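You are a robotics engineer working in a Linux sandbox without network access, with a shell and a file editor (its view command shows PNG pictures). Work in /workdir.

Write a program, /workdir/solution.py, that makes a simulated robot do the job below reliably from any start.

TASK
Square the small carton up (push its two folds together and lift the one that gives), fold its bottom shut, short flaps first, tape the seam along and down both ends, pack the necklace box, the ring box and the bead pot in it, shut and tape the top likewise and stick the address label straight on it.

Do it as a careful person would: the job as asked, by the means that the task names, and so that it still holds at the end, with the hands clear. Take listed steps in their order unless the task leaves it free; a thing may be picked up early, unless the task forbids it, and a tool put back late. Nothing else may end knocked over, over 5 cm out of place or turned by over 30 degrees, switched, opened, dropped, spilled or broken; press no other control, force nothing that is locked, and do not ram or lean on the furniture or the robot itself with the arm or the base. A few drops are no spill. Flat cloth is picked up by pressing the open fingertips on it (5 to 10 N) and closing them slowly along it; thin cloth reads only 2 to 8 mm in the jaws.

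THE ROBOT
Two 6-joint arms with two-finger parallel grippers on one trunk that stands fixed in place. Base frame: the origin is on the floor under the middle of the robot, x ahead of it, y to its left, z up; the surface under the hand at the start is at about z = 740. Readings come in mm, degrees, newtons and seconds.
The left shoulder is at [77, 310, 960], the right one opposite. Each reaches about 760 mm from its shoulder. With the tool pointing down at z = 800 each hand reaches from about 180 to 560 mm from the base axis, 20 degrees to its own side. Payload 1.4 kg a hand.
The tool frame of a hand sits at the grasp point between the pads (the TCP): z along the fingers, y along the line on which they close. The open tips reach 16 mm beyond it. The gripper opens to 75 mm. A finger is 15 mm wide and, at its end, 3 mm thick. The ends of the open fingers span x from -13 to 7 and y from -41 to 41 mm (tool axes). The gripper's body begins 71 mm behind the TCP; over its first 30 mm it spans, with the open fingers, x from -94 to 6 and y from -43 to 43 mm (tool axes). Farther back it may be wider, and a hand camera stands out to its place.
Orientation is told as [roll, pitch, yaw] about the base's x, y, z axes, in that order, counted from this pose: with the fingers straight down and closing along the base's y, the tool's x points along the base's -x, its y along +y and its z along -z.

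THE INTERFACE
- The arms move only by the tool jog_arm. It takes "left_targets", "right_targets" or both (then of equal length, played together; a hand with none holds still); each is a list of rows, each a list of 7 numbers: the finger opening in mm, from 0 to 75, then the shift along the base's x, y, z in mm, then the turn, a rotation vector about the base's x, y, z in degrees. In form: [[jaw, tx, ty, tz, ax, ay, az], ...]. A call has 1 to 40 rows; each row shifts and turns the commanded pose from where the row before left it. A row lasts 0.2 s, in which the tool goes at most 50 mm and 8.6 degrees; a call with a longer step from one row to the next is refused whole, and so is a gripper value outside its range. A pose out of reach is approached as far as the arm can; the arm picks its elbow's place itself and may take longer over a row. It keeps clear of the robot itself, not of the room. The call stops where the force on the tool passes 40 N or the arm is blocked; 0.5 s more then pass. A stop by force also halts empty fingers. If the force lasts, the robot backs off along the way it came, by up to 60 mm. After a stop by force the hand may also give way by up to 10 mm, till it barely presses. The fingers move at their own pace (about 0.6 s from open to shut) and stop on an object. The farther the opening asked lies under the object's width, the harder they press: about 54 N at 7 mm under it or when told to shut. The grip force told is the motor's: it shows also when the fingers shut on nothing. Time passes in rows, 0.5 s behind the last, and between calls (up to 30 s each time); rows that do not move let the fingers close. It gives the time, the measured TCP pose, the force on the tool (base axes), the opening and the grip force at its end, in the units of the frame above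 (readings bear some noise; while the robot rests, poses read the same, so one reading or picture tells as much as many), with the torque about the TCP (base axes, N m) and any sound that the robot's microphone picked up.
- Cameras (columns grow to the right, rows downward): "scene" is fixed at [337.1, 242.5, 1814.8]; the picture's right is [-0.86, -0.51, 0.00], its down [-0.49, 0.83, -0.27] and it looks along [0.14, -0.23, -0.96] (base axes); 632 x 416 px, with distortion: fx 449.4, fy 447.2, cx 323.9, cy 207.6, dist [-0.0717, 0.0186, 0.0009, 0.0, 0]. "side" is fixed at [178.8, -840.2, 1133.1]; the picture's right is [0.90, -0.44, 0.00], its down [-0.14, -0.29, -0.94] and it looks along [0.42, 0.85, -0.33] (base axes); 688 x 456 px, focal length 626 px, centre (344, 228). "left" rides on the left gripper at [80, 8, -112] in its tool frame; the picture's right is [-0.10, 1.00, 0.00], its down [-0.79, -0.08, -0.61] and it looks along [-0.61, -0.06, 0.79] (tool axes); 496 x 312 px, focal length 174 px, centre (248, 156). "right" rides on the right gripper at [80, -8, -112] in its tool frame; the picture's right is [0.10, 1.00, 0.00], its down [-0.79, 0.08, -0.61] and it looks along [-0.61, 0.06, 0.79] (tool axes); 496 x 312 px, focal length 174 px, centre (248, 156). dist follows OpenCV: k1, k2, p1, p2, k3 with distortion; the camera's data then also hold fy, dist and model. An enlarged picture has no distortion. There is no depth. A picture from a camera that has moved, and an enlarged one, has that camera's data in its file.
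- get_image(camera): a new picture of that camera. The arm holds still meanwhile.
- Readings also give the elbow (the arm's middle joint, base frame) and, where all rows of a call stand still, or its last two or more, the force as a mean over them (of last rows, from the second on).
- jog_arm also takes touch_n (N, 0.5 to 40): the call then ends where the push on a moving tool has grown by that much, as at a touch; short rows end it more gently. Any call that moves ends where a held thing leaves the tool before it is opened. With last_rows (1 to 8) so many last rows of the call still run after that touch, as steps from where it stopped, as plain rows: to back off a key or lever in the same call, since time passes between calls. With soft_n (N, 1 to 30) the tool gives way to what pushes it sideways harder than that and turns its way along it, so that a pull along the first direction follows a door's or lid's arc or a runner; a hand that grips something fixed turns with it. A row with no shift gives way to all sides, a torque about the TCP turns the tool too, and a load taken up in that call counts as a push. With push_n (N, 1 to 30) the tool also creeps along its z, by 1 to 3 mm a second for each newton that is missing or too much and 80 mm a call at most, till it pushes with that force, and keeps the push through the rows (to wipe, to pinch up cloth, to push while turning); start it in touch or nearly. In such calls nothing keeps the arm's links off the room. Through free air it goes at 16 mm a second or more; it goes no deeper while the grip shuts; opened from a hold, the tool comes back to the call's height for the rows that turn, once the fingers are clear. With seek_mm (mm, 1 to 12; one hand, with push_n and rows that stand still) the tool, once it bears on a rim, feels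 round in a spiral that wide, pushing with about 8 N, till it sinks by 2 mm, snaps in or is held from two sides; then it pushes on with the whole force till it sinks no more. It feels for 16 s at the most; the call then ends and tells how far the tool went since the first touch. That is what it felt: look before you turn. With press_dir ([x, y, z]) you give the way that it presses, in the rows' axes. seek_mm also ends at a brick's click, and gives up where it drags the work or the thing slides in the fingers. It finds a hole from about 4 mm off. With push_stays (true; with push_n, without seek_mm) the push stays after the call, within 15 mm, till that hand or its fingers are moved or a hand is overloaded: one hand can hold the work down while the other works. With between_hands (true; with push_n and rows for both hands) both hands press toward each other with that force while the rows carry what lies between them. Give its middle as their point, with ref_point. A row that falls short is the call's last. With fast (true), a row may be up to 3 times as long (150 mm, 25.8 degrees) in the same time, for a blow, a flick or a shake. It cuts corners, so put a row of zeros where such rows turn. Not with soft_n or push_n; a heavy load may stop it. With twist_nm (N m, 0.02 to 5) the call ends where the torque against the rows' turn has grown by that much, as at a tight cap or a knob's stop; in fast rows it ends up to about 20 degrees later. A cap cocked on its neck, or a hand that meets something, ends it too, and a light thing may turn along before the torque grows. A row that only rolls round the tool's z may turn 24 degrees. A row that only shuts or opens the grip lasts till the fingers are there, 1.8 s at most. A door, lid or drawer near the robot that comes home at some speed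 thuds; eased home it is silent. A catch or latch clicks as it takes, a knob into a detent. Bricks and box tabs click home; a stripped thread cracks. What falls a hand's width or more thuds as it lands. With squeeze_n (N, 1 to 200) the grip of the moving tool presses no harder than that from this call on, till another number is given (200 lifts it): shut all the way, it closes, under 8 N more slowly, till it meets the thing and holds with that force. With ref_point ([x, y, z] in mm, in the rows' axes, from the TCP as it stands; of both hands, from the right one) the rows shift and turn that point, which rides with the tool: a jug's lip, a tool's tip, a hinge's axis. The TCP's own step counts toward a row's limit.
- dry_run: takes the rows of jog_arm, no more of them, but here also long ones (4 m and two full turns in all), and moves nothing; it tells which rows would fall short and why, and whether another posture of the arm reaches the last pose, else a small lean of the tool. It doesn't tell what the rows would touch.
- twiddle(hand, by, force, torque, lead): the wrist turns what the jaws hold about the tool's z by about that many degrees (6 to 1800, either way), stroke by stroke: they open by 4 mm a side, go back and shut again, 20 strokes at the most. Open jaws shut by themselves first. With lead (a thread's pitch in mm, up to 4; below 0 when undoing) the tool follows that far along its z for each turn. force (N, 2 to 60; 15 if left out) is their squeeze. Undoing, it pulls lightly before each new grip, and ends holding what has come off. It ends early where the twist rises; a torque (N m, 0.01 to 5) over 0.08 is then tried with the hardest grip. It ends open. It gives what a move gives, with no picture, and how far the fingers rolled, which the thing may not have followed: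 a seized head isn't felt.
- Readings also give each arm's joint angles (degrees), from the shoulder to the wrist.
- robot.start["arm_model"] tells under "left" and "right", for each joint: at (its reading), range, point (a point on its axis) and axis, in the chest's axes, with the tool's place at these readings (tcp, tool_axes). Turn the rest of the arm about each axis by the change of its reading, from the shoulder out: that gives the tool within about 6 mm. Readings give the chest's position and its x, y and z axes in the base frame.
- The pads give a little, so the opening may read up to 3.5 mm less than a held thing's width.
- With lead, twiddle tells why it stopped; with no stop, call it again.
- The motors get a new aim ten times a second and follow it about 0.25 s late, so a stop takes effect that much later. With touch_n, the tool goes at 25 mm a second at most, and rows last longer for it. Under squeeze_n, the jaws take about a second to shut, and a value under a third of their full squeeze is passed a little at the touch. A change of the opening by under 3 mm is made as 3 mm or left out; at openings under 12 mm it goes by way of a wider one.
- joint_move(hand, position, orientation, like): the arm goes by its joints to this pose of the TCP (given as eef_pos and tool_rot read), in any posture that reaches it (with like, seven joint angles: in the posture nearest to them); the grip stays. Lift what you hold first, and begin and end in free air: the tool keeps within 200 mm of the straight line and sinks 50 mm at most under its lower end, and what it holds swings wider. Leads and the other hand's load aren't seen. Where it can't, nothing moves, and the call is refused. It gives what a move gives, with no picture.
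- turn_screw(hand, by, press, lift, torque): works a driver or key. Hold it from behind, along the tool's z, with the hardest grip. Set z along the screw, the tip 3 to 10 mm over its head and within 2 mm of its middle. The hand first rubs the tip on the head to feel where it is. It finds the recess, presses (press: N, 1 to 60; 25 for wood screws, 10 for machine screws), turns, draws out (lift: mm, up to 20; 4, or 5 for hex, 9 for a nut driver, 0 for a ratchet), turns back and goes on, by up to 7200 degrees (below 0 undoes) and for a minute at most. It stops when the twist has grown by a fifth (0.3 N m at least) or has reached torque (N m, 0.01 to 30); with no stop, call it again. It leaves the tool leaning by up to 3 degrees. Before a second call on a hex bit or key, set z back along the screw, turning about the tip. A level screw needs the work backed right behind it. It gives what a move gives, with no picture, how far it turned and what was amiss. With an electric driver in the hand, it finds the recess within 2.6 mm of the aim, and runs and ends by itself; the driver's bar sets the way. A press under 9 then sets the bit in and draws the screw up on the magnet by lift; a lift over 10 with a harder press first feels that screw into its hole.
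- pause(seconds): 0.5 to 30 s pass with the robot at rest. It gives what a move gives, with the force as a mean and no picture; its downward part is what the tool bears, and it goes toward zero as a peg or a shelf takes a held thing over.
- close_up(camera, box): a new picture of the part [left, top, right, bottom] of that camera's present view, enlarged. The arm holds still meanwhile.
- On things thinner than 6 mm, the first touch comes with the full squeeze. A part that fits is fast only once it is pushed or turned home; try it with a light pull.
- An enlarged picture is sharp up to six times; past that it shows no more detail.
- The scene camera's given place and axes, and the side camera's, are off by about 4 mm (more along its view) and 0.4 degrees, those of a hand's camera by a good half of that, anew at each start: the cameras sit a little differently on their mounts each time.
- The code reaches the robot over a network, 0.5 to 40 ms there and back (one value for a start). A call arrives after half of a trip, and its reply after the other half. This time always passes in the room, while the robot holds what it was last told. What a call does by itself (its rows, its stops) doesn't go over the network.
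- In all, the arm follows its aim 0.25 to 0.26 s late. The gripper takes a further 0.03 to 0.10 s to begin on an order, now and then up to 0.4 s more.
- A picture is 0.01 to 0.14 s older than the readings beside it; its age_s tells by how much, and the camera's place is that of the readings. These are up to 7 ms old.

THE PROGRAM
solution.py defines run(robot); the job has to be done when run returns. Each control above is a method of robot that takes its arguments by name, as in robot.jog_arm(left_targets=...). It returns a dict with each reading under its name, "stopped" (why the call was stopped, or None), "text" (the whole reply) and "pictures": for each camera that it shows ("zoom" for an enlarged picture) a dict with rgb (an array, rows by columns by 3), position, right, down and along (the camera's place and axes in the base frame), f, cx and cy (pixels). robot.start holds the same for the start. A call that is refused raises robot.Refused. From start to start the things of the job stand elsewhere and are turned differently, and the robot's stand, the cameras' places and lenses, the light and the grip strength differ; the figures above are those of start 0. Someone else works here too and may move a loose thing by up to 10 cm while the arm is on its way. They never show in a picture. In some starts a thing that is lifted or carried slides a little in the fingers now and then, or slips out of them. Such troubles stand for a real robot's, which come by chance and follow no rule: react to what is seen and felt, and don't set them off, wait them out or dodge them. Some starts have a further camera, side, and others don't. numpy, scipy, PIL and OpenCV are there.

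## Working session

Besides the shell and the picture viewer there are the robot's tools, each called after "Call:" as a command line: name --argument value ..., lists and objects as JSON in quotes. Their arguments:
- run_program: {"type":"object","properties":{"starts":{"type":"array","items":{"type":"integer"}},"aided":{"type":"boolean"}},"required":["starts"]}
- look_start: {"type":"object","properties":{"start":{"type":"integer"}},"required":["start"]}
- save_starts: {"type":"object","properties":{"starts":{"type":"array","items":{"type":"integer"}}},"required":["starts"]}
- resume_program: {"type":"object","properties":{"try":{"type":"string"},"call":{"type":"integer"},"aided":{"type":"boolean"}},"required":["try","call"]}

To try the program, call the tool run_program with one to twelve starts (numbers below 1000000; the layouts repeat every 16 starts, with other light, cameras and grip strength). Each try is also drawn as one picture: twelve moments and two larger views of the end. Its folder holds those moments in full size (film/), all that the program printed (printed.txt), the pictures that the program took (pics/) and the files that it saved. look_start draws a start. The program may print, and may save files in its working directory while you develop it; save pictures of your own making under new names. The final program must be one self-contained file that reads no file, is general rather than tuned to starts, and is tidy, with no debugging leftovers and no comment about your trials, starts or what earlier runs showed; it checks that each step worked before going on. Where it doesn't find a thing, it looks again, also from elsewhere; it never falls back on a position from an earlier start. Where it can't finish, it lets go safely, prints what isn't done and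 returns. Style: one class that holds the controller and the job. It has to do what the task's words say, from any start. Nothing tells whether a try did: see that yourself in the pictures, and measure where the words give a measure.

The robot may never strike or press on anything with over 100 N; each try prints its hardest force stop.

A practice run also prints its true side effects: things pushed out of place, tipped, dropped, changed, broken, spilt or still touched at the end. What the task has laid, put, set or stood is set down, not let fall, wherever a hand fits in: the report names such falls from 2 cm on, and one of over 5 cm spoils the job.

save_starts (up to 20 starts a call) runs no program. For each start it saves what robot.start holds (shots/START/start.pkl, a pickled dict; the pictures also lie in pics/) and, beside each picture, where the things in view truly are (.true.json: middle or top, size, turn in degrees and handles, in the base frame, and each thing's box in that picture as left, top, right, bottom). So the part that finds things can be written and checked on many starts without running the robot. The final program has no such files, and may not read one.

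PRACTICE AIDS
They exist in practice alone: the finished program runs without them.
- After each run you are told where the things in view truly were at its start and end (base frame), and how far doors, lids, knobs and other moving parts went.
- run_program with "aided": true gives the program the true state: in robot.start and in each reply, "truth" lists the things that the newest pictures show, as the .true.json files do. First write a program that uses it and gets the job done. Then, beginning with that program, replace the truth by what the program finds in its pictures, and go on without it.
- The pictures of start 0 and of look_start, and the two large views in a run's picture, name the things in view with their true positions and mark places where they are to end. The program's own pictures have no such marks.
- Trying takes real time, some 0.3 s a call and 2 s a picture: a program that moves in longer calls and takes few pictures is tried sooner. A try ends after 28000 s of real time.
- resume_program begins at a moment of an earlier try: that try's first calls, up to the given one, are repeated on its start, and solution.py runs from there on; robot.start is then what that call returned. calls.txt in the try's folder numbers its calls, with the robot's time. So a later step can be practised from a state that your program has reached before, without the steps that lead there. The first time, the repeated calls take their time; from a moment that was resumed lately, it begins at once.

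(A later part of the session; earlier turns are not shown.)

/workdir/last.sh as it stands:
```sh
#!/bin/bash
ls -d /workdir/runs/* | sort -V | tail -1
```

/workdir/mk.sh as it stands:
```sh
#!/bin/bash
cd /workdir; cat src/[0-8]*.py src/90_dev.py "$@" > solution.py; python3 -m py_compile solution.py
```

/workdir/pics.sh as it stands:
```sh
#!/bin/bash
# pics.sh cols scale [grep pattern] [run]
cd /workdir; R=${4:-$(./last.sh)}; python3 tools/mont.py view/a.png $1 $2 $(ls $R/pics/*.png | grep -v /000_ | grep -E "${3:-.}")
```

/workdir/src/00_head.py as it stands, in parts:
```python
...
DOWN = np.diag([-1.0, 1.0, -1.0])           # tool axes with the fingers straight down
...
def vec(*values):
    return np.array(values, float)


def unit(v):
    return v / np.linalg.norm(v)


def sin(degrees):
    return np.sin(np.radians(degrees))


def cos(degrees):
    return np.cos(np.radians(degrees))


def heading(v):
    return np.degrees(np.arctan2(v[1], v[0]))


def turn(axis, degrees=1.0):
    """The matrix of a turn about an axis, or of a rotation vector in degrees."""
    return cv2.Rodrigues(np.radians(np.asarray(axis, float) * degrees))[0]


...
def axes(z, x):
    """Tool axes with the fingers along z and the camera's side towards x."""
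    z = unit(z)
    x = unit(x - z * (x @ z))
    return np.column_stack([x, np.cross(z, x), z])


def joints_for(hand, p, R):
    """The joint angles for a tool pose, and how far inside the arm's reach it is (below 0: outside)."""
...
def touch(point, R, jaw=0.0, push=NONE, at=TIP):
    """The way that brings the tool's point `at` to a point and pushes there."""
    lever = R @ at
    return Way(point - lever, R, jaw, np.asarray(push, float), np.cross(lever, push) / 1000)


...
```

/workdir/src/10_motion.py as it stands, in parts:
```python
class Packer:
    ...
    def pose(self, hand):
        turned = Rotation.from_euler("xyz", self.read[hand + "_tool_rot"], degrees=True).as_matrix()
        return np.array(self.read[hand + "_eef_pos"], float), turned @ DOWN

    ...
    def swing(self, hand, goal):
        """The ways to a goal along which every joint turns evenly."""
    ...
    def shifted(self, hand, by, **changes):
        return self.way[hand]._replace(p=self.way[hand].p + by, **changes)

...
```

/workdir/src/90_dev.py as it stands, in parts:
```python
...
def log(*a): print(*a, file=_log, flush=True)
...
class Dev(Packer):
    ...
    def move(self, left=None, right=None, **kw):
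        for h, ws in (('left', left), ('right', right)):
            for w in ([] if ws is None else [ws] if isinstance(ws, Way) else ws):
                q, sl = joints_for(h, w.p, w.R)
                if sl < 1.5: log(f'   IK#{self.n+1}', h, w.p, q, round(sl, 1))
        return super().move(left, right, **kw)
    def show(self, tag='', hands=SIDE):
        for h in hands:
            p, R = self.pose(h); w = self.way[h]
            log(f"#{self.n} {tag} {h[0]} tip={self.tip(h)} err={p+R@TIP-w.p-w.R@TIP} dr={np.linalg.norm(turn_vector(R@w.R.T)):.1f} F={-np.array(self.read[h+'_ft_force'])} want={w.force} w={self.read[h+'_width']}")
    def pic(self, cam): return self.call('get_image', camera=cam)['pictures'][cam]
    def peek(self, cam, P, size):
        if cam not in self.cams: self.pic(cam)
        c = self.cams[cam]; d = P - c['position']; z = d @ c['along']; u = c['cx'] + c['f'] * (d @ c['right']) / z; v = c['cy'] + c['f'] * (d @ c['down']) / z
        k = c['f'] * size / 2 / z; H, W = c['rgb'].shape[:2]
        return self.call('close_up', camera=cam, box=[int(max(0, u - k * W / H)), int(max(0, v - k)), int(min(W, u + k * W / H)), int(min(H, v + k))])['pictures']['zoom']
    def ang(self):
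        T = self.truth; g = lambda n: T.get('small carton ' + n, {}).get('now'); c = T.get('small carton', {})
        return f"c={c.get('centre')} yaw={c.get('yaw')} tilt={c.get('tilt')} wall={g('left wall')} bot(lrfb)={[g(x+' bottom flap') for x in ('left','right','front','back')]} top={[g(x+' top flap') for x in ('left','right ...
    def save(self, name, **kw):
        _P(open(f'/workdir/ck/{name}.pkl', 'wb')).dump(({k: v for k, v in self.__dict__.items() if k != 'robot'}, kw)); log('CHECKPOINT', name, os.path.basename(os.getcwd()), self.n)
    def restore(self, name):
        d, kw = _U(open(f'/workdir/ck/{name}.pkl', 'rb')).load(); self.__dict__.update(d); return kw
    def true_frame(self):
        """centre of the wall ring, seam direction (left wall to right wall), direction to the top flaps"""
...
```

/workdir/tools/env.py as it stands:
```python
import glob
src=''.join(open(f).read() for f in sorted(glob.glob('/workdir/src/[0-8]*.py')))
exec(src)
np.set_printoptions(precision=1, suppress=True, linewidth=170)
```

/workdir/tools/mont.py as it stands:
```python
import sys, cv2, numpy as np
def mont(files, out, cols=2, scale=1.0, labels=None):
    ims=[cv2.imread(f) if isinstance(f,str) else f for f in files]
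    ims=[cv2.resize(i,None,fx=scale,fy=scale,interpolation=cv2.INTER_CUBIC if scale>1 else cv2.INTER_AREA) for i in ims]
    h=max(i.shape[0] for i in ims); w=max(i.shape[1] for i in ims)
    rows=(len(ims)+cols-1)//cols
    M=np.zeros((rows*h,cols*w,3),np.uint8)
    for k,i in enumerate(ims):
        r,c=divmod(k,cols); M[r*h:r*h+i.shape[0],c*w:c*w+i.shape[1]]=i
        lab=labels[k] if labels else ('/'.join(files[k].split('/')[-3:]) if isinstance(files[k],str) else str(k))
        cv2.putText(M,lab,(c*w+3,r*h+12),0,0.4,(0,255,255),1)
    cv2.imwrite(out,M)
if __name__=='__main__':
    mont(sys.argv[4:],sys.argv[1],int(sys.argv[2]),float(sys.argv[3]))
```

View /workdir/view/a.png

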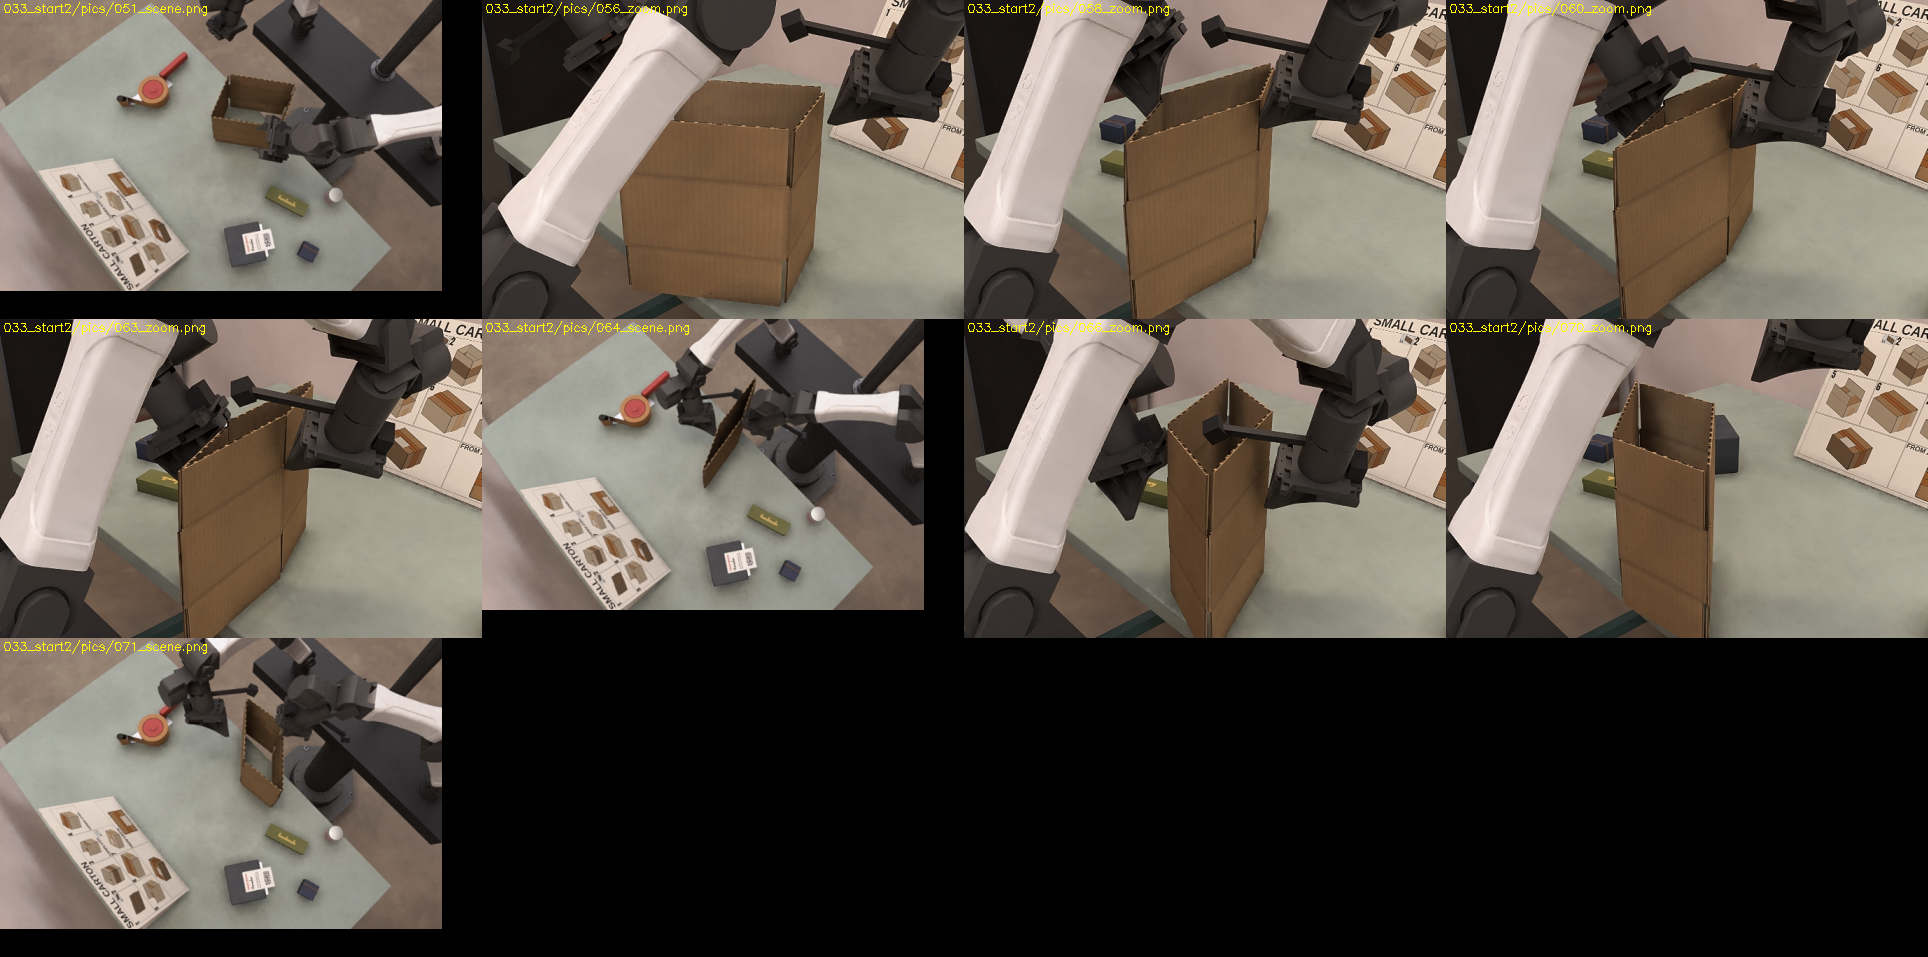

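```bash
cd /workdir && cat > /tmp/t.py <<'E'
exec(open('/workdir/tools/env.py').read())
for o,yaw in (((410,-170),-50),((440,-140),-50),((440,-140),-60),((460,-170),-55)):
  ex=vec(cos(yaw),sin(yaw),0); f=np.cross(Z,ex); c=vec(*o,908)
  print(o,yaw)
  for name,s,off in (('rightflap',1,45),('leftflap',-1,0)):
    best=[]
    for lean in (-15,0,15):
      for tilt in (15,25,35):
        for nm,x in (('-ex',-ex),('ex',ex),('-f',-f)):
          R=axes(turn(ex,tilt)@(-Z*cos(lean)-s*ex*sin(lean)),x)
          sl=min(joints_for('right',touch(c+s*ex*(103-58*sin(a))+Z*58*cos(a)+f*off,R).p,R)[1] for a in (-20,45,90,135))
          if sl>3: best.append(f'{lean},{tilt},{nm}:{sl:.0f}')
    print('  R',name,*best)
  print('  R pinch near',*[f'{psi},{t},{nm}:{sl:.0f}' for psi in (0,20,40,60) for t in (0,10,20) for nm,x in (('-ex',-ex),('ex',ex)) for R in [axes(turn(ex,t)@(-Z*cos(psi)+ex*sin(psi)),turn(ex,t)@(x*cos(psi)+Z*sin(psi)*(x@ex)))] for sl in [joints_for('right',c-f*72+ex*50+Z*58,R)[1]] if sl>3])
  print('  L pinch far',*[f'{psi},{nm}:{sl:.0f}' for psi in (20,30,40,50,60) for nm,x in (('-ex',-ex),('ex',ex)) for R in [axes((-Z*cos(psi)+ex*sin(psi)),(x*cos(psi)+Z*sin(psi)*(x@ex)))] for sl in [joints_for('left',c+f*72-ex*20+Z*58,R)[1]] if sl>3])
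E
python3 /tmp/t.py
```

```text
(410, -170) -50
  R rightflap -15,15,-ex:28 -15,15,ex:5 -15,15,-f:23 -15,25,-ex:43 -15,25,ex:5 -15,25,-f:40 -15,35,-ex:52 -15,35,ex:6 -15,35,-f:55 0,15,-ex:11 0,15,-f:7 0,25,-ex:28 0,25,-f:25 0,35,-ex:43 0,35,-f:41 15,25,-ex:8 15,25,-f:3 15,35,-ex:24 15,35,-f:21
  R leftflap -15,15,-ex:26 -15,15,ex:12 -15,15,-f:23 -15,25,-ex:39 -15,25,ex:11 -15,25,-f:36 -15,35,-ex:45 -15,35,ex:11 -15,35,-f:49 0,15,-ex:30 0,15,ex:21 0,15,-f:26 0,25,-ex:37 0,25,ex:21 0,25,-f:39 0,35,-ex:37 0,35,ex:21 0,35,-f:44 15,15,-ex:28 15,15,ex:28 15,15,-f:25 15,25,-ex:28 15,25,ex:30 15,25,-f:38 15,35,-ex:28 15,35,ex:30 15,35,-f:42
  R pinch near 0,0,-ex:13 0,10,-ex:23 0,20,-ex:33 20,0,-ex:25 20,0,ex:12 20,10,-ex:35 20,10,ex:11 20,20,-ex:46 20,20,ex:10 40,0,-ex:35 40,0,ex:19 40,10,-ex:46 40,10,ex:19 40,20,-ex:48 40,20,ex:19 60,0,-ex:30 60,0,ex:24 60,10,-ex:32 60,10,ex:24 60,20,-ex:34 60,20,ex:24
  L pinch far 40,-ex:19 50,-ex:40 60,-ex:60
(440, -140) -50
  R rightflap -15,15,-ex:16 -15,15,ex:7 -15,15,-f:8 -15,25,-ex:36 -15,25,ex:7 -15,25,-f:27 -15,35,-ex:49 -15,35,ex:8 -15,35,-f:47 0,25,-ex:18 0,25,-f:11 0,35,-ex:36 0,35,-f:30 15,35,-ex:14 15,35,-f:10
  R leftflap -15,15,-ex:25 -15,15,ex:15 -15,15,-f:20 -15,25,-ex:39 -15,25,ex:14 -15,25,-f:35 -15,35,-ex:43 -15,35,ex:14 -15,35,-f:50 0,15,-ex:28 0,15,ex:23 0,15,-f:23 0,25,-ex:35 0,25,ex:23 0,25,-f:38 0,35,-ex:35 0,35,ex:23 0,35,-f:53 15,15,-ex:27 15,15,ex:27 15,15,-f:22 15,25,-ex:27 15,25,ex:30 15,25,-f:36 15,35,-ex:27 15,35,ex:30 15,35,-f:51
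  R pinch near 0,0,-ex:10 0,0,ex:6 0,10,-ex:22 0,10,ex:5 0,20,-ex:33 0,20,ex:4 20,0,-ex:21 20,0,ex:14 20,10,-ex:34 20,10,ex:14 20,20,-ex:46 20,20,ex:13 40,0,-ex:31 40,0,ex:21 40,10,-ex:44 40,10,ex:21 40,20,-ex:50 40,20,ex:21 60,0,-ex:29 60,0,ex:26 60,10,-ex:31 60,10,ex:26 60,20,-ex:33 60,20,ex:26
  L pinch far 40,-ex:18 50,-ex:39 60,-ex:59
(440, -140) -60
  R rightflap -15,15,-ex:24 -15,15,ex:17 -15,15,-f:11 -15,25,-ex:41 -15,25,ex:17 -15,25,-f:31 -15,35,-ex:40 -15,35,ex:17 -15,35,-f:52 0,15,-ex:12 0,15,ex:11 0,25,-ex:31 0,25,ex:11 0,25,-f:20 0,35,-ex:46 0,35,ex:11 0,35,-f:41 15,15,ex:4 15,25,-ex:15 15,25,-f:6 15,35,-ex:33 15,35,-f:24
  R leftflap -15,15,-ex:30 -15,15,ex:26 -15,15,-f:24 -15,25,-ex:31 -15,25,ex:26 -15,25,-f:39 -15,35,-ex:31 -15,35,ex:26 -15,35,-f:55 0,15,-ex:24 0,15,ex:26 0,15,-f:20 0,25,-ex:24 0,25,ex:34 0,25,-f:36 0,35,-ex:24 0,35,ex:34 0,35,-f:52 15,15,-ex:16 15,15,ex:20 15,15,-f:14 15,25,-ex:15 15,25,ex:34 15,25,-f:30 15,35,-ex:15 15,35,ex:41 15,35,-f:45
  R pinch near 0,0,-ex:12 0,0,ex:14 0,10,-ex:24 0,10,ex:18 0,20,-ex:37 0,20,ex:17 20,0,-ex:18 20,0,ex:20 20,10,-ex:31 20,10,ex:27 20,20,-ex:43 20,20,ex:27 40,0,-ex:21 40,0,ex:23 40,10,-ex:33 40,10,ex:34 40,20,-ex:35 40,20,ex:37 60,0,-ex:17 60,0,ex:20 60,10,-ex:21 60,10,ex:28 60,20,-ex:20 60,20,ex:26
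  L pinch far 40,-ex:10 50,-ex:30 60,-ex:49
(460, -170) -55
  R rightflap -15,15,-ex:13 -15,15,ex:7 -15,15,-f:4 -15,25,-ex:32 -15,25,ex:8 -15,25,-f:24 -15,35,-ex:49 -15,35,ex:9 -15,35,-f:44 0,25,-ex:15 0,25,-f:8 0,35,-ex:33 0,35,-f:27 15,35,-ex:12 15,35,-f:7
  R leftflap -15,15,-ex:24 -15,15,ex:15 -15,15,-f:19 -15,25,-ex:39 -15,25,ex:14 -15,25,-f:35 -15,35,-ex:43 -15,35,ex:14 -15,35,-f:49 0,15,-ex:28 0,15,ex:23 0,15,-f:22 0,25,-ex:35 0,25,ex:23 0,25,-f:38 0,35,-ex:35 0,35,ex:23 0,35,-f:53 15,15,-ex:27 15,15,ex:26 15,15,-f:21 15,25,-ex:27 15,25,ex:30 15,25,-f:36 15,35,-ex:27 15,35,ex:30 15,35,-f:51
  R pinch near 0,0,-ex:9 0,0,ex:7 0,10,-ex:21 0,10,ex:5 0,20,-ex:33 0,20,ex:4 20,0,-ex:21 20,0,ex:14 20,10,-ex:33 20,10,ex:14 20,20,-ex:46 20,20,ex:14 40,0,-ex:31 40,0,ex:21 40,10,-ex:43 40,10,ex:21 40,20,-ex:50 40,20,ex:21 60,0,-ex:29 60,0,ex:26 60,10,-ex:31 60,10,ex:26 60,20,-ex:33 60,20,ex:26
  L pinch far 50,-ex:19 60,-ex:39
```

```bash
cd /workdir && cat > dev/t1.py <<'E'
def stand(c,o,ex,goal,yaw1):
    """lying on its side -> on its far flaps; keeps the pinch"""
    yaw0=heading(ex)
    def way(a,centre,jaw,back=0):
        yaw=yaw0+(yaw1-yaw0)*min(a,90)/90; ex=vec(cos(yaw),sin(yaw),0); f=np.cross(Z,ex); T=turn(-ex,a)
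        return touch(centre+T@(-f*(102+back)+Z*(72+back*.1)-ex*20),turn(-ex,a+6*(1-a/90))@axes(cos(60)*f+sin(60)*ex,f),jaw,at=vec(0,0,12))
    c0=vec(*o[:2],740+73); c1=vec(*goal,740+122.5)
    c.move(c.swing('left',way(0,c0+Z*90,50,50)),c.swing('right',touch(vec(330,-380,980),turn(Y,-20)@DOWN)))
    c.move([way(0,c0,50,45),way(0,c0,50)],speed=100,rest=1)
    c.move(way(0,c0,0),rest=4); c.show('shut',['left'])
    def at(a):
        p=c0+(c1-c0)*a/90; p[2]=740+73*cos(a)+122.5*sin(a)+np.interp(a,[0,20,90],[10,25,20]); return way(a,p,0)
    c.move([at(a) for a in range(0,91,15)],speed=120)
    c.move(way(90,c1,0)._replace(force=-4*Z),speed=30,rest=2); c.peek('side',c0+Z*50,400); log('down',c.ang()); c.show('',['left'])
def hinges(c,end='bottom'):
    T=c.truth; PL,PR=(vec(*T[f'small carton {s} {end} flap']['pivot']) for s in ('left','right')); ex=unit((PR-PL)*vec(1,1,0)); return PL,PR,ex,np.cross(Z,ex)
E
cat > dev/e15.py <<'E'
def run(robot):
    c=Dev(robot); c.restore('sq2'); o,ex,up=c.true_frame(); stand(c,o,unit(ex*vec(1,1,0)),(440,-140),-55); c.pic('scene'); c.save('held2')
    PL,PR,ex,f=hinges(c); o=(PL+PR)/2; log(PL,PR,heading(ex))
    RR=axes(turn(ex,32)@(-Z*cos(5)-ex*sin(5)),-ex)
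    def way(a,r=58,F=0,up=0):
        d=-ex*sin(a)+Z*cos(a); n=-ex*cos(a)-Z*sin(a); return touch(PR+d*r-n*6+f*42+Z*up,RR,0,n*F,at=vec(0,0,16))
    c.move(right=c.swing('right',way(-25,60,0,60))); c.move(right=way(-22,60),speed=100,rest=1); c.show('at')
    for a,F in ((0,0),(10,1),(20,2),(30,3),(45,3),(60,3),(75,3),(90,3),(105,3),(120,3),(135,3),(140,6)):
        c.move(right=way(a,58,F),speed=40,rest=1); c.peek('side' if a!=60 else 'scene',o,400); log(a,c.ang()[20:100],'F',-vec(*c.read['right_ft_force']),'err',c.pose('right')[0]-c.way['right'].p)
    c.move(right=[way(a) for a in (120,100,80,60,40)],speed=60); c.move(right=way(30,58,0,70)); c.peek('side',o,400); c.pic('scene'); log('free',c.ang()); c.save('short2')
E
./mk.sh dev/t1.py dev/e15.py
```

```text
(no output)
```

Call:
resume_program --try "032_start2" --call 25 --aided true

```text
start 2: the program ran to its end; ended at 89 s after 37 calls; force stops 0; side effects: none; picture: runs/034_start2/film.png
truly, at the start (base frame, mm): small carton middle [438.0, -122.0, 742.0], turned -90.0 degrees; necklace box middle [497.0, 101.0, 753.0], turned 110.0 degrees; small carton inside top [394.0, -122.0, 813.0], turned -90.0 degrees; ring box middle [560.0, 265.0, 758.0], turned 19.0 degrees; bead pot middle [370.0, 194.0, 767.0], turned -110.0 degrees; address label middle [660.0, 131.0, 815.0], turned -120.0 degrees; small carton left bottom flap middle [356.0, -91.0, 748.0], turned to 0.0 degrees (shut 90.0, open 0.0); small carton front bottom flap middle [352.0, -122.0, 742.0], turned to 0.0 degrees (shut 90.0, open 0.0); small carton left wall middle [439.0, -92.0, 748.0], turned to 2.0 degrees (shut 90.0, open 0.0); small carton back bottom flap middle [351.0, -261.0, 751.0], turned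 to 0.0 degrees (shut 90.0, open 0.0); small carton right bottom flap middle [355.0, -292.0, 744.0], turned to -0.0 degrees (shut 90.0, open 0.0); small carton back wall middle [437.0, -262.0, 751.0], turned to 178.0 degrees (shut 90.0, open 0.0); small carton left top flap middle [521.0, -93.0, 748.0], turned to 0.0 degrees (shut 90.0, open 0.0); small carton right wall middle [437.0, -293.0, 744.0], turned to 2.0 degrees (shut 90.0, open 0.0); small carton front top flap middle [525.0, -123.0, 742.0], turned to 0.0 degrees (shut 90.0, open 0.0); small carton back top flap middle [524.0, -263.0, 751.0], turned to 0.0 degrees (shut 90.0, open 0.0)
truly, at the end (base frame, mm): small carton middle [454.0, -77.0, 742.0], turned -86.0 degrees; necklace box middle [497.0, 103.0, 753.0], turned 110.0 degrees; small carton inside top [409.0, -79.0, 813.0], turned -86.0 degrees; ring box middle [560.0, 265.0, 758.0], turned 19.0 degrees; bead pot middle [370.0, 194.0, 767.0], turned -110.0 degrees; address label middle [660.0, 131.0, 815.0], turned -120.0 degrees; small carton back wall middle [455.0, -98.0, 884.0], turned to 99.0 degrees (shut 90.0, open 0.0); small carton back bottom flap middle [369.0, -104.0, 882.0], turned to 3.4 degrees (shut 90.0, open 0.0); small carton back top flap middle [541.0, -93.0, 884.0], turned to -0.0 degrees (shut 90.0, open 0.0); small carton right wall middle [461.0, -189.0, 813.0], turned to 81.0 degrees (shut 90.0, open 0.0); small carton left wall middle [448.0, 14.0, 813.0], turned to 81.0 degrees (shut 90.0, open 0.0); small carton right top flap middle [543.0, -184.0, 812.0], turned to -0.0 degrees (shut 90.0, open 0.0); small carton right bottom flap middle [379.0, -195.0, 812.0], turned to -0.8 degrees (shut 90.0, open 0.0); small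 carton left bottom flap middle [366.0, 9.0, 813.0], turned to 0.0 degrees (shut 90.0, open 0.0); small carton left top flap middle [530.0, 19.0, 813.0], turned to 0.2 degrees (shut 90.0, open 0.0); small carton front bottom flap middle [368.0, -82.0, 742.0], turned to 0.4 degrees (shut 90.0, open 0.0)
truly, parts that move: small carton left bottom flap turns from 90 (shut) to 0 (open) degrees: 0 at the start, 0 to 0 on the way, 0 at the end; small carton front bottom flap turns from 90 (shut) to 0 (open) degrees: 0 at the start, 0 to 0.4 on the way, 0.4 at the end; small carton left wall turns from 90 (shut) to 0 (open) degrees: 2 at the start, 2 to 135 on the way, 81 at the end; small carton back bottom flap turns from 90 (shut) to 0 (open) degrees: 0 at the start, 0 to 16 on the way, 3.4 at the end; small carton right bottom flap turns from 90 (shut) to 0 (open) degrees: -0 at the start, -0.8 to -0 on the way, -0.8 at the end; small carton back wall turns from 90 (shut) to 0 (open) degrees: 178 at the start, 45 to 178 on the way, 99 at the end; small carton left top flap turns from 90 (shut) to 0 (open) degrees: 0 at the start, 0 to 0.2 on the way, 0.2 at the end; small carton right wall turns from 90 (shut) to 0 (open) degrees: 2 at the start, 2 to 135 on the way, 81 at the end
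```

```bash
cd /workdir && cat $(./last.sh)/log.txt; ./pics.sh 6 0.45
```

```text
   !#27 left hand out of reach, approached as far as the arm can: row 7 (row 7: the arm would meet the robot's body; short by 16.0 mm and 0.0 degrees)
   !#28 left hand out of reach, approached as far as the arm can: row 1 (row 1: the arm would meet the robot's body; short by 14.0 mm and 0.0 degrees)
#28 shut l tip=[ 334.7 -154.   888.3] err=[-30.   -5.4   3.5] dr=0.4 F=[ 0.3 -1.5 -0.7] want=[0. 0. 0.] w=0.0
down c=[463.0, -135.0, 742.0] yaw=-80.0 tilt=0 wall=77.2 bot(lrfb)=[0.0, -0.0, 0.3, 0.0] top=[0.2, -0.0, 0.0, -0.0]
#31  l tip=[447.  -77.9 930.5] err=[-42.5   7.2 -32. ] dr=6.3 F=[ 1.3 -0.5 -0.3] want=[ 0.  0. -4.] w=0.0
CHECKPOINT held2 034_start2 32
[402. -59. 812.] [ 438. -259.  811.] -79.79602627826831
#34 at l tip=[447.  -77.9 930.4] err=[-42.5   7.2 -32.1] dr=6.3 F=[-0.3 -0.3 -0.9] want=[ 0.  0. -4.] w=0.0
#34 at r tip=[ 483.  -278.8  864.3] err=[-1.3  0.4 -0.1] dr=0.2 F=[ 0.8  0.4 -0.6] want=[0. 0. 0.] w=0.0
0 2.0] yaw=-80.0 tilt=0 wall=81.3 bot(lrfb)=[0.0, -0.0, 0.3, 0.0] top=[0.2, -0.0,  F [-1.1  0.1 -0.7] err [-2.9  0.2 -5.1]
10 2.0] yaw=-81.0 tilt=0 wall=82.8 bot(lrfb)=[0.0, -0.0, 0.3, 0.0] top=[0.2, -0.0,  F [-0.6  0.5  0.8] err [-3.5  2.9 -4.8]
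20 2.0] yaw=-81.0 tilt=0 wall=84.5 bot(lrfb)=[0.0, -0.0, 0.3, 0.0] top=[0.2, -0.0,  F [-1.5 -0.7 -0.3] err [-7.5  5.8 -5.3]
30 2.0] yaw=-82.0 tilt=0 wall=85.9 bot(lrfb)=[0.0, -0.0, 0.3, 0.0] top=[0.2, -0.0,  F [-0.   0.3  0.4] err [-12.5   8.1  -8.2]
45 .0] yaw=-83.0 tilt=0 wall=86.6 bot(lrfb)=[0.0, -0.0, 0.3, 0.0] top=[0.2, -0.0, 0 F [ 0.2  0.6 -0.5] err [-13.7   5.8  -7.9]
60 .0] yaw=-83.0 tilt=0 wall=87.1 bot(lrfb)=[0.0, -0.0, 0.3, 0.0] top=[0.2, -0.0, 0 F [0.3 0.2 0.4] err [-14.6   1.5 -10. ]
75 .0] yaw=-83.0 tilt=0 wall=87.2 bot(lrfb)=[0.0, -0.0, 0.3, 0.0] top=[0.2, -0.0, 0 F [ 0.7  0.7 -0.6] err [-14.   -1.9 -11.1]
90 .0] yaw=-83.0 tilt=0 wall=86.3 bot(lrfb)=[0.0, -0.0, 0.3, 0.0] top=[0.2, -0.0, 0 F [-0.2  0.5 -1.1] err [-14.1  -4.9 -10.7]
105 .0] yaw=-83.0 tilt=0 wall=85.4 bot(lrfb)=[0.0, -0.0, 0.3, 0.0] top=[0.2, -0.0, 0 F [0.2 0.2 0.5] err [-13.3  -7.3 -12.7]
120 .0] yaw=-83.0 tilt=0 wall=84.0 bot(lrfb)=[0.0, -0.0, 0.3, 5.7] top=[0.2, -0.0, 0 F [ 1.6  0.7 -3.6] err [-10.8  -5.4  -6.3]
135 .0] yaw=-83.0 tilt=0 wall=81.4 bot(lrfb)=[0.0, -0.0, 0.3, 12.4] top=[0.2, -0.0,  F [ 1.4  1.3 -5.5] err [-8.7 -2.  -0.3]
140 .0] yaw=-83.0 tilt=0 wall=77.2 bot(lrfb)=[0.0, -0.8, 0.3, 16.0] top=[0.2, -0.0,  F [ 2.8  2.  -7.6] err [ -8.2 -10.4  -1.8]
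free c=[454.0, -77.0, 742.0] yaw=-86.0 tilt=0 wall=81.0 bot(lrfb)=[0.0, -0.8, 0.4, 3.4] top=[0.2, -0.0, 0.0, -0.0]
CHECKPOINT short2 034_start2 62
```

View /workdir/view/a.png

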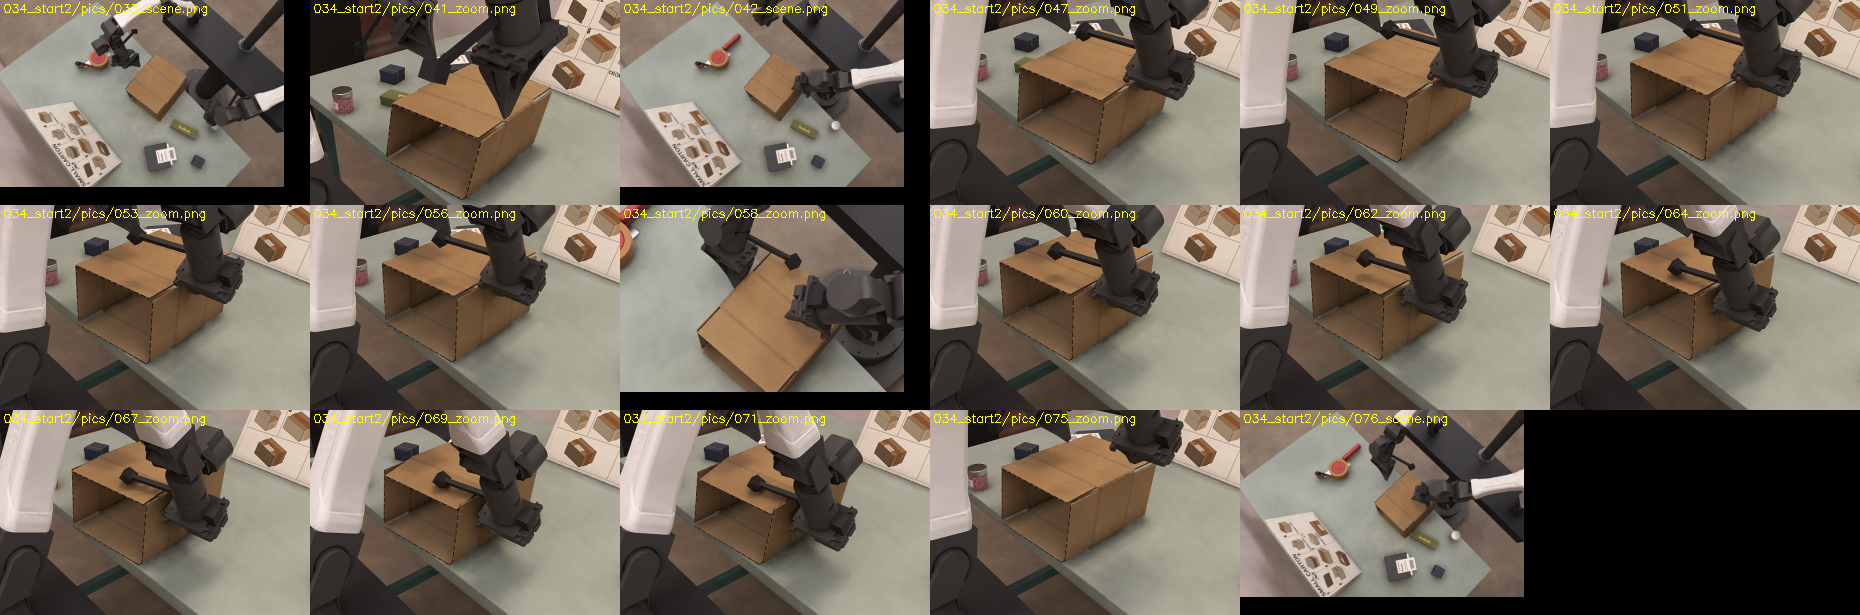

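```bash
cd /workdir && sed -i 's/a+6\*(1-a\/90)/a+15*(1-a\/90)/' dev/t1.py && sed -i "s/c.ang()\[20:100\]/c.ang()[22:-28]/" dev/e15.py && ./mk.sh dev/t1.py dev/e15.py
```

```text
(no output)
```

Call:
resume_program --try "032_start2" --call 25 --aided true

```text
start 2: the program ran to its end; ended at 90 s after 37 calls; force stops 0; side effects: order carton back bottom is still touched; picture: runs/035_start2/film.png
truly, at the start (base frame, mm): small carton middle [438.0, -122.0, 742.0], turned -90.0 degrees; necklace box middle [497.0, 101.0, 753.0], turned 110.0 degrees; small carton inside top [394.0, -122.0, 813.0], turned -90.0 degrees; ring box middle [560.0, 265.0, 758.0], turned 19.0 degrees; bead pot middle [370.0, 194.0, 767.0], turned -110.0 degrees; address label middle [660.0, 131.0, 815.0], turned -120.0 degrees; small carton left bottom flap middle [356.0, -91.0, 748.0], turned to 0.0 degrees (shut 90.0, open 0.0); small carton front bottom flap middle [352.0, -122.0, 742.0], turned to 0.0 degrees (shut 90.0, open 0.0); small carton left wall middle [439.0, -92.0, 748.0], turned to 2.0 degrees (shut 90.0, open 0.0); small carton back bottom flap middle [351.0, -261.0, 751.0], turned to 0.0 degrees (shut 90.0, open 0.0); small carton right bottom flap middle [355.0, -292.0, 744.0], turned to -0.0 degrees (shut 90.0, open 0.0); small carton back wall middle [437.0, -262.0, 751.0], turned to 178.0 degrees (shut 90.0, open 0.0); small carton left top flap middle [521.0, -93.0, 748.0], turned to 0.0 degrees (shut 90.0, open 0.0); small carton right wall middle [437.0, -293.0, 744.0], turned to 2.0 degrees (shut 90.0, open 0.0); small carton front top flap middle [525.0, -123.0, 742.0], turned to 0.0 degrees (shut 90.0, open 0.0);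 small carton back top flap middle [524.0, -263.0, 751.0], turned to 0.0 degrees (shut 90.0, open 0.0)
truly, at the end (base frame, mm): small carton middle [367.0, -116.0, 863.0], turned -53.0 degrees; necklace box middle [497.0, 101.0, 753.0], turned 110.0 degrees; small carton inside top [424.0, -72.0, 907.0], turned -53.0 degrees; ring box middle [560.0, 265.0, 758.0], turned 19.0 degrees; bead pot middle [370.0, 194.0, 767.0], turned -110.0 degrees; address label middle [660.0, 131.0, 815.0], turned -120.0 degrees; small carton back bottom flap middle [509.0, -100.0, 948.0], turned to 2.4 degrees (shut 90.0, open 0.0); small carton right bottom flap middle [499.0, -189.0, 945.0], turned to -0.4 degrees (shut 90.0, open 0.0); small carton back wall middle [509.0, -100.0, 862.0], turned to 121.6 degrees (shut 90.0, open 0.0); small carton left bottom flap middle [378.0, -26.0, 945.0], turned to 0.0 degrees (shut 90.0, open 0.0); small carton front bottom flap middle [368.0, -115.0, 950.0], turned to 0.5 degrees (shut 90.0, open 0.0); small carton left wall middle [377.0, -27.0, 862.0], turned to 58.4 degrees (shut 90.0, open 0.0); small carton right wall middle [498.0, -190.0, 863.0], turned to 58.4 degrees (shut 90.0, open 0.0); small carton back top flap middle [507.0, -102.0, 775.0], turned to 1.1 degrees (shut 90.0, open 0.0); small carton left top flap middle [376.0, -28.0, 780.0], turned to 0.2 degrees (shut 90.0, open 0.0); small carton right top flap middle [497.0, -192.0, 780.0], turned to -1.4 degrees (shut 90.0, open 0.0)
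truly, parts that move: small carton left bottom flap turns from 90 (shut) to 0 (open) degrees: 0 at the start, 0 to 0 on the way, 0 at the end; small carton front bottom flap turns from 90 (shut) to 0 (open) degrees: 0 at the start, 0 to 0.5 on the way, 0.5 at the end; small carton left wall turns from 90 (shut) to 0 (open) degrees: 2 at the start, 2 to 81.1 on the way, 58.4 at the end; small carton back bottom flap turns from 90 (shut) to 0 (open) degrees: 0 at the start, -9.9 to 3 on the way, 2.4 at the end; small carton right bottom flap turns from 90 (shut) to 0 (open) degrees: -0 at the start, -0.7 to 3.7 on the way, -0.4 at the end; small carton back wall turns from 90 (shut) to 0 (open) degrees: 178 at the start, 98.9 to 178 on the way, 121.6 at the end; small carton left top flap turns from 90 (shut) to 0 (open) degrees: 0 at the start, 0 to 0.2 on the way, 0.2 at the end; small carton right wall turns from 90 (shut) to 0 (open) degrees: 2 at the start, 2 to 81.1 on the way, 58.4 at the end
```

```bash
cd /workdir && cat $(./last.sh)/log.txt; ./pics.sh 6 0.45
```

```text
#28 shut l tip=[ 366.2 -151.3  899.2] err=[ 1.5 -2.6 14.7] dr=2.7 F=[-0.  -0.9 -1.5] want=[0. 0. 0.] w=2.6
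down c=[371.0, -158.0, 861.0] yaw=-54.0 tilt=90 wall=75.5 bot(lrfb)=[0.0, -0.0, 0.3, 1.4] top=[0.2, -0.0, 1.4, 0.0]
#31  l tip=[487.7 -82.1 962.9] err=[-1.7  3.   0.4] dr=0.8 F=[ 1.9 -2.1 -6.5] want=[ 0.  0. -4.] w=2.4
CHECKPOINT held2 035_start2 32
[379. -48. 908.] [ 497. -214.  908.] -54.59313426273034
#34 at l tip=[487.7 -82.1 962.9] err=[-1.7  3.   0.4] dr=0.8 F=[ 1.5 -0.2 -4.9] want=[ 0.  0. -4.] w=2.4
#34 at r tip=[ 545.7 -212.7  955. ] err=[-1.8 -0.2 -6.4] dr=0.7 F=[-0.3  0.4 -0.2] want=[0. 0. 0.] w=0.0
0 0] yaw=-54.0 tilt=90 wall=71.3 bot(lrfb)=[0.0, 3.3, 0.3, 1. F [-2.5  2.4 -1.2] err [ 2.1 -6.  -5.9]
10 0] yaw=-54.0 tilt=90 wall=68.1 bot(lrfb)=[0.0, 3.7, 0.3, 1. F [-0.   2.6  1.2] err [  5.7 -11.4  -5.8]
20 0] yaw=-54.0 tilt=90 wall=66.2 bot(lrfb)=[0.0, 3.7, 0.3, 1. F [-2.4  4.9 -1.1] err [ 10.1 -17.3  -4.1]
30 0] yaw=-53.0 tilt=90 wall=57.3 bot(lrfb)=[0.0, 3.6, 0.3, 0. F [-0.1  5.4 -0.1] err [  9.2 -19.7  -5.1]
45 ] yaw=-53.0 tilt=90 wall=36.1 bot(lrfb)=[0.0, 1.7, 0.3, 0.4 F [-0.2  2.8 -1. ] err [ -2.1 -11.4 -11.9]
60 ] yaw=-53.0 tilt=90 wall=31.7 bot(lrfb)=[0.0, 1.4, 0.3, 0.5 F [-0.6  0.9 -1.8] err [ -9.  -10.1 -15.7]
75 ] yaw=-53.0 tilt=90 wall=29.4 bot(lrfb)=[0.0, 1.1, 0.3, 0.6 F [0.3 0.7 0.1] err [-11.   -9.6 -15.6]
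90 ] yaw=-53.0 tilt=90 wall=26.7 bot(lrfb)=[0.0, 0.6, 0.3, 1.0 F [-0.7  1.4 -4. ] err [-7.1 -7.8 -3.1]
105 ] yaw=-53.0 tilt=90 wall=22.5 bot(lrfb)=[0.0, 0.0, 0.3, 1.4 F [ 1.3  1.3 -7.6] err [-3.5 -3.  10.7]
120 ] yaw=-53.0 tilt=90 wall=17.8 bot(lrfb)=[0.0, -0.5, 0.3, 1.7 F [ 3.9 -0.1 -9.7] err [-0.4  3.6 23.9]
135 ] yaw=-53.0 tilt=90 wall=32.7 bot(lrfb)=[0.0, -0.6, 0.3, 1.8 F [-1.1  0.9  0.7] err [ -1.6 -11.2  -9.5]
140 ] yaw=-53.0 tilt=90 wall=44.3 bot(lrfb)=[0.0, -0.6, 0.5, 1.9 F [ 2.2  0.3 -0.8] err [  2.8 -26.1 -17.7]
free c=[367.0, -116.0, 863.0] yaw=-53.0 tilt=91 wall=58.4 bot(lrfb)=[0.0, -0.4, 0.5, 2.4] top=[0.2, -1.4, -0.6, 1.1]
CHECKPOINT short2 035_start2 62
```

View /workdir/view/a.png

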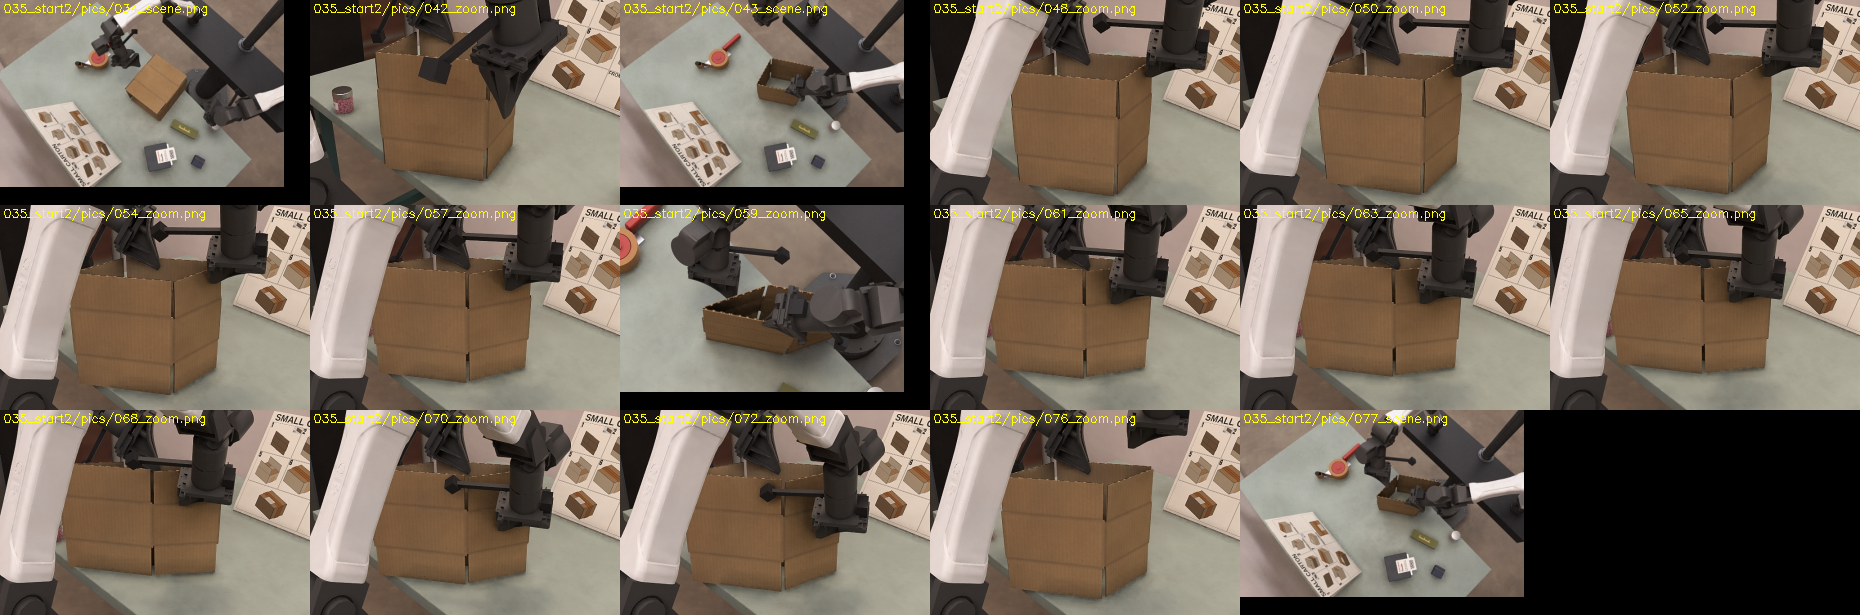

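```bash
cd /workdir && cat > dev/e14.py <<'E'
def run(robot):
    c=Dev(robot); c.restore('up2'); PL,PR,ex,f=hinges(c); o=(PL+PR)/2
    w=turn(Z,c.truth['small carton left wall']['now'])@ex; nn=np.cross(w,Z)
    def ways(a,r=55,F=0,up=0):
        out=[]; u=unit(nn+(ex-nn)*np.clip(a/45,0,1)); w=np.cross(Z,u)
        for P,s,lean,tilt,off in ((PL,1,22,22,-8),(PR,-1,0,32,8)):
            R=axes(turn(u,tilt)@(-Z*cos(lean)+s*u*sin(lean)),-w); k=np.sign(R[:,1]@u*-s)
            d=s*u*sin(a)+Z*cos(a); n=s*u*cos(a)-Z*sin(a)
            out.append(touch(P+d*r-n*3+f*off+Z*up,R,36,n*F,at=vec(0,18*k,16)))
        return out
    L,R=ways(-15,55,0,60); c.move(c.shifted('left',Z*40)); c.move(c.swing('left',L),c.swing('right',R)); c.move(*ways(-15,55),speed=100,rest=1); c.show('at'); c.peek('side',o,400)
    for a,F in ((0,1),(10,2),(20,3),(30,3),(45,3),(60,3),(75,3),(90,3),(105,3),(120,3),(135,3),(140,6)):
        c.move(*ways(a,55,F),speed=40,rest=1); c.peek('side' if a!=60 else 'scene',o,400); log(a,c.ang()[22:-20],'F',-vec(*c.read['right_ft_force']),'err',c.pose('right')[0]-c.way['right'].p)
        if c.truth['small carton left wall']['now']<55: return
    c.move(*zip(*[ways(a,55,0) for a in (120,100,80,60,40)]),speed=60); c.move(*ways(30,55,0,70)); c.peek('side',o,400); c.pic('scene'); log('free',c.ang()); c.save('short2')
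E
./mk.sh dev/t1.py dev/e14.py
```

```text
(no output)
```

Call:
resume_program --try "032_start2" --call 40 --aided true

```text
start 2: the program ran to its end; ended at 95 s after 32 calls; force stops 0; side effects: none; picture: runs/036_start2/film.png
truly, at the start (base frame, mm): small carton middle [438.0, -122.0, 742.0], turned -90.0 degrees; necklace box middle [497.0, 101.0, 753.0], turned 110.0 degrees; small carton inside top [394.0, -122.0, 813.0], turned -90.0 degrees; ring box middle [560.0, 265.0, 758.0], turned 19.0 degrees; bead pot middle [370.0, 194.0, 767.0], turned -110.0 degrees; address label middle [660.0, 131.0, 815.0], turned -120.0 degrees; small carton left bottom flap middle [356.0, -91.0, 748.0], turned to 0.0 degrees (shut 90.0, open 0.0); small carton front bottom flap middle [352.0, -122.0, 742.0], turned to 0.0 degrees (shut 90.0, open 0.0); small carton left wall middle [439.0, -92.0, 748.0], turned to 2.0 degrees (shut 90.0, open 0.0); small carton back bottom flap middle [351.0, -261.0, 751.0], turned to 0.0 degrees (shut 90.0, open 0.0); small carton right bottom flap middle [355.0, -292.0, 744.0], turned to -0.0 degrees (shut 90.0, open 0.0); small carton back wall middle [437.0, -262.0, 751.0], turned to 178.0 degrees (shut 90.0, open 0.0); small carton left top flap middle [521.0, -93.0, 748.0], turned to 0.0 degrees (shut 90.0, open 0.0); small carton right wall middle [437.0, -293.0, 744.0], turned to 2.0 degrees (shut 90.0, open 0.0); small carton front top flap middle [525.0, -123.0, 742.0], turned to 0.0 degrees (shut 90.0, open 0.0); small carton back top flap middle [524.0, -263.0, 751.0], turned to 0.0 degrees (shut 90.0, open 0.0)
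truly, at the end (base frame, mm): small carton middle [318.0, -195.0, 861.0], turned -46.0 degrees; necklace box middle [497.0, 101.0, 753.0], turned 110.0 degrees; small carton inside top [369.0, -145.0, 906.0], turned -46.0 degrees; ring box middle [560.0, 265.0, 758.0], turned 19.0 degrees; bead pot middle [370.0, 194.0, 767.0], turned -110.0 degrees; address label middle [660.0, 131.0, 815.0], turned -120.0 degrees; small carton right bottom flap middle [437.0, -215.0, 943.0], turned to 13.8 degrees (shut 90.0, open 0.0); small carton front bottom flap middle [317.0, -195.0, 948.0], turned to -0.6 degrees (shut 90.0, open 0.0); small carton back bottom flap middle [427.0, -100.0, 948.0], turned to -1.5 degrees (shut 90.0, open 0.0); small carton left bottom flap middle [324.0, -101.0, 914.0], turned to 80.8 degrees (shut 90.0, open 0.0); small carton right wall middle [442.0, -221.0, 861.0], turned to 87.1 degrees (shut 90.0, open 0.0); small carton back wall middle [426.0, -100.0, 861.0], turned to 92.8 degrees (shut 90.0, open 0.0); small carton left wall middle [301.0, -74.0, 861.0], turned to 87.2 degrees (shut 90.0, open 0.0); small carton front top flap middle [318.0, -195.0, 775.0], turned to -0.2 degrees (shut 90.0, open 0.0); small carton right top flap middle [442.0, -221.0, 779.0], turned to 0.0 degrees (shut 90.0, open 0.0); small carton left top flap middle [301.0, -74.0, 779.0], turned to 0.2 degrees (shut 90.0, open 0.0)
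truly, parts that move: small carton left bottom flap turns from 90 (shut) to 0 (open) degrees: 0 at the start, 0 to 139.7 on the way, 80.8 at the end; small carton front bottom flap turns from 90 (shut) to 0 (open) degrees: 0 at the start, -11.1 to 0.3 on the way, -0.6 at the end; small carton left wall turns from 90 (shut) to 0 (open) degrees: 2 at the start, 2 to 87.8 on the way, 87.2 at the end; small carton back bottom flap turns from 90 (shut) to 0 (open) degrees: 0 at the start, -2.4 to 0 on the way, -1.5 at the end; small carton right bottom flap turns from 90 (shut) to 0 (open) degrees: -0 at the start, -0 to 34.1 on the way, 13.8 at the end; small carton back wall turns from 90 (shut) to 0 (open) degrees: 178 at the start, 92.2 to 178 on the way, 92.8 at the end; small carton left top flap turns from 90 (shut) to 0 (open) degrees: 0 at the start, 0 to 0.2 on the way, 0.2 at the end; small carton right wall turns from 90 (shut) to 0 (open) degrees: 2 at the start, 2 to 87.8 on the way, 87.1 at the end
```

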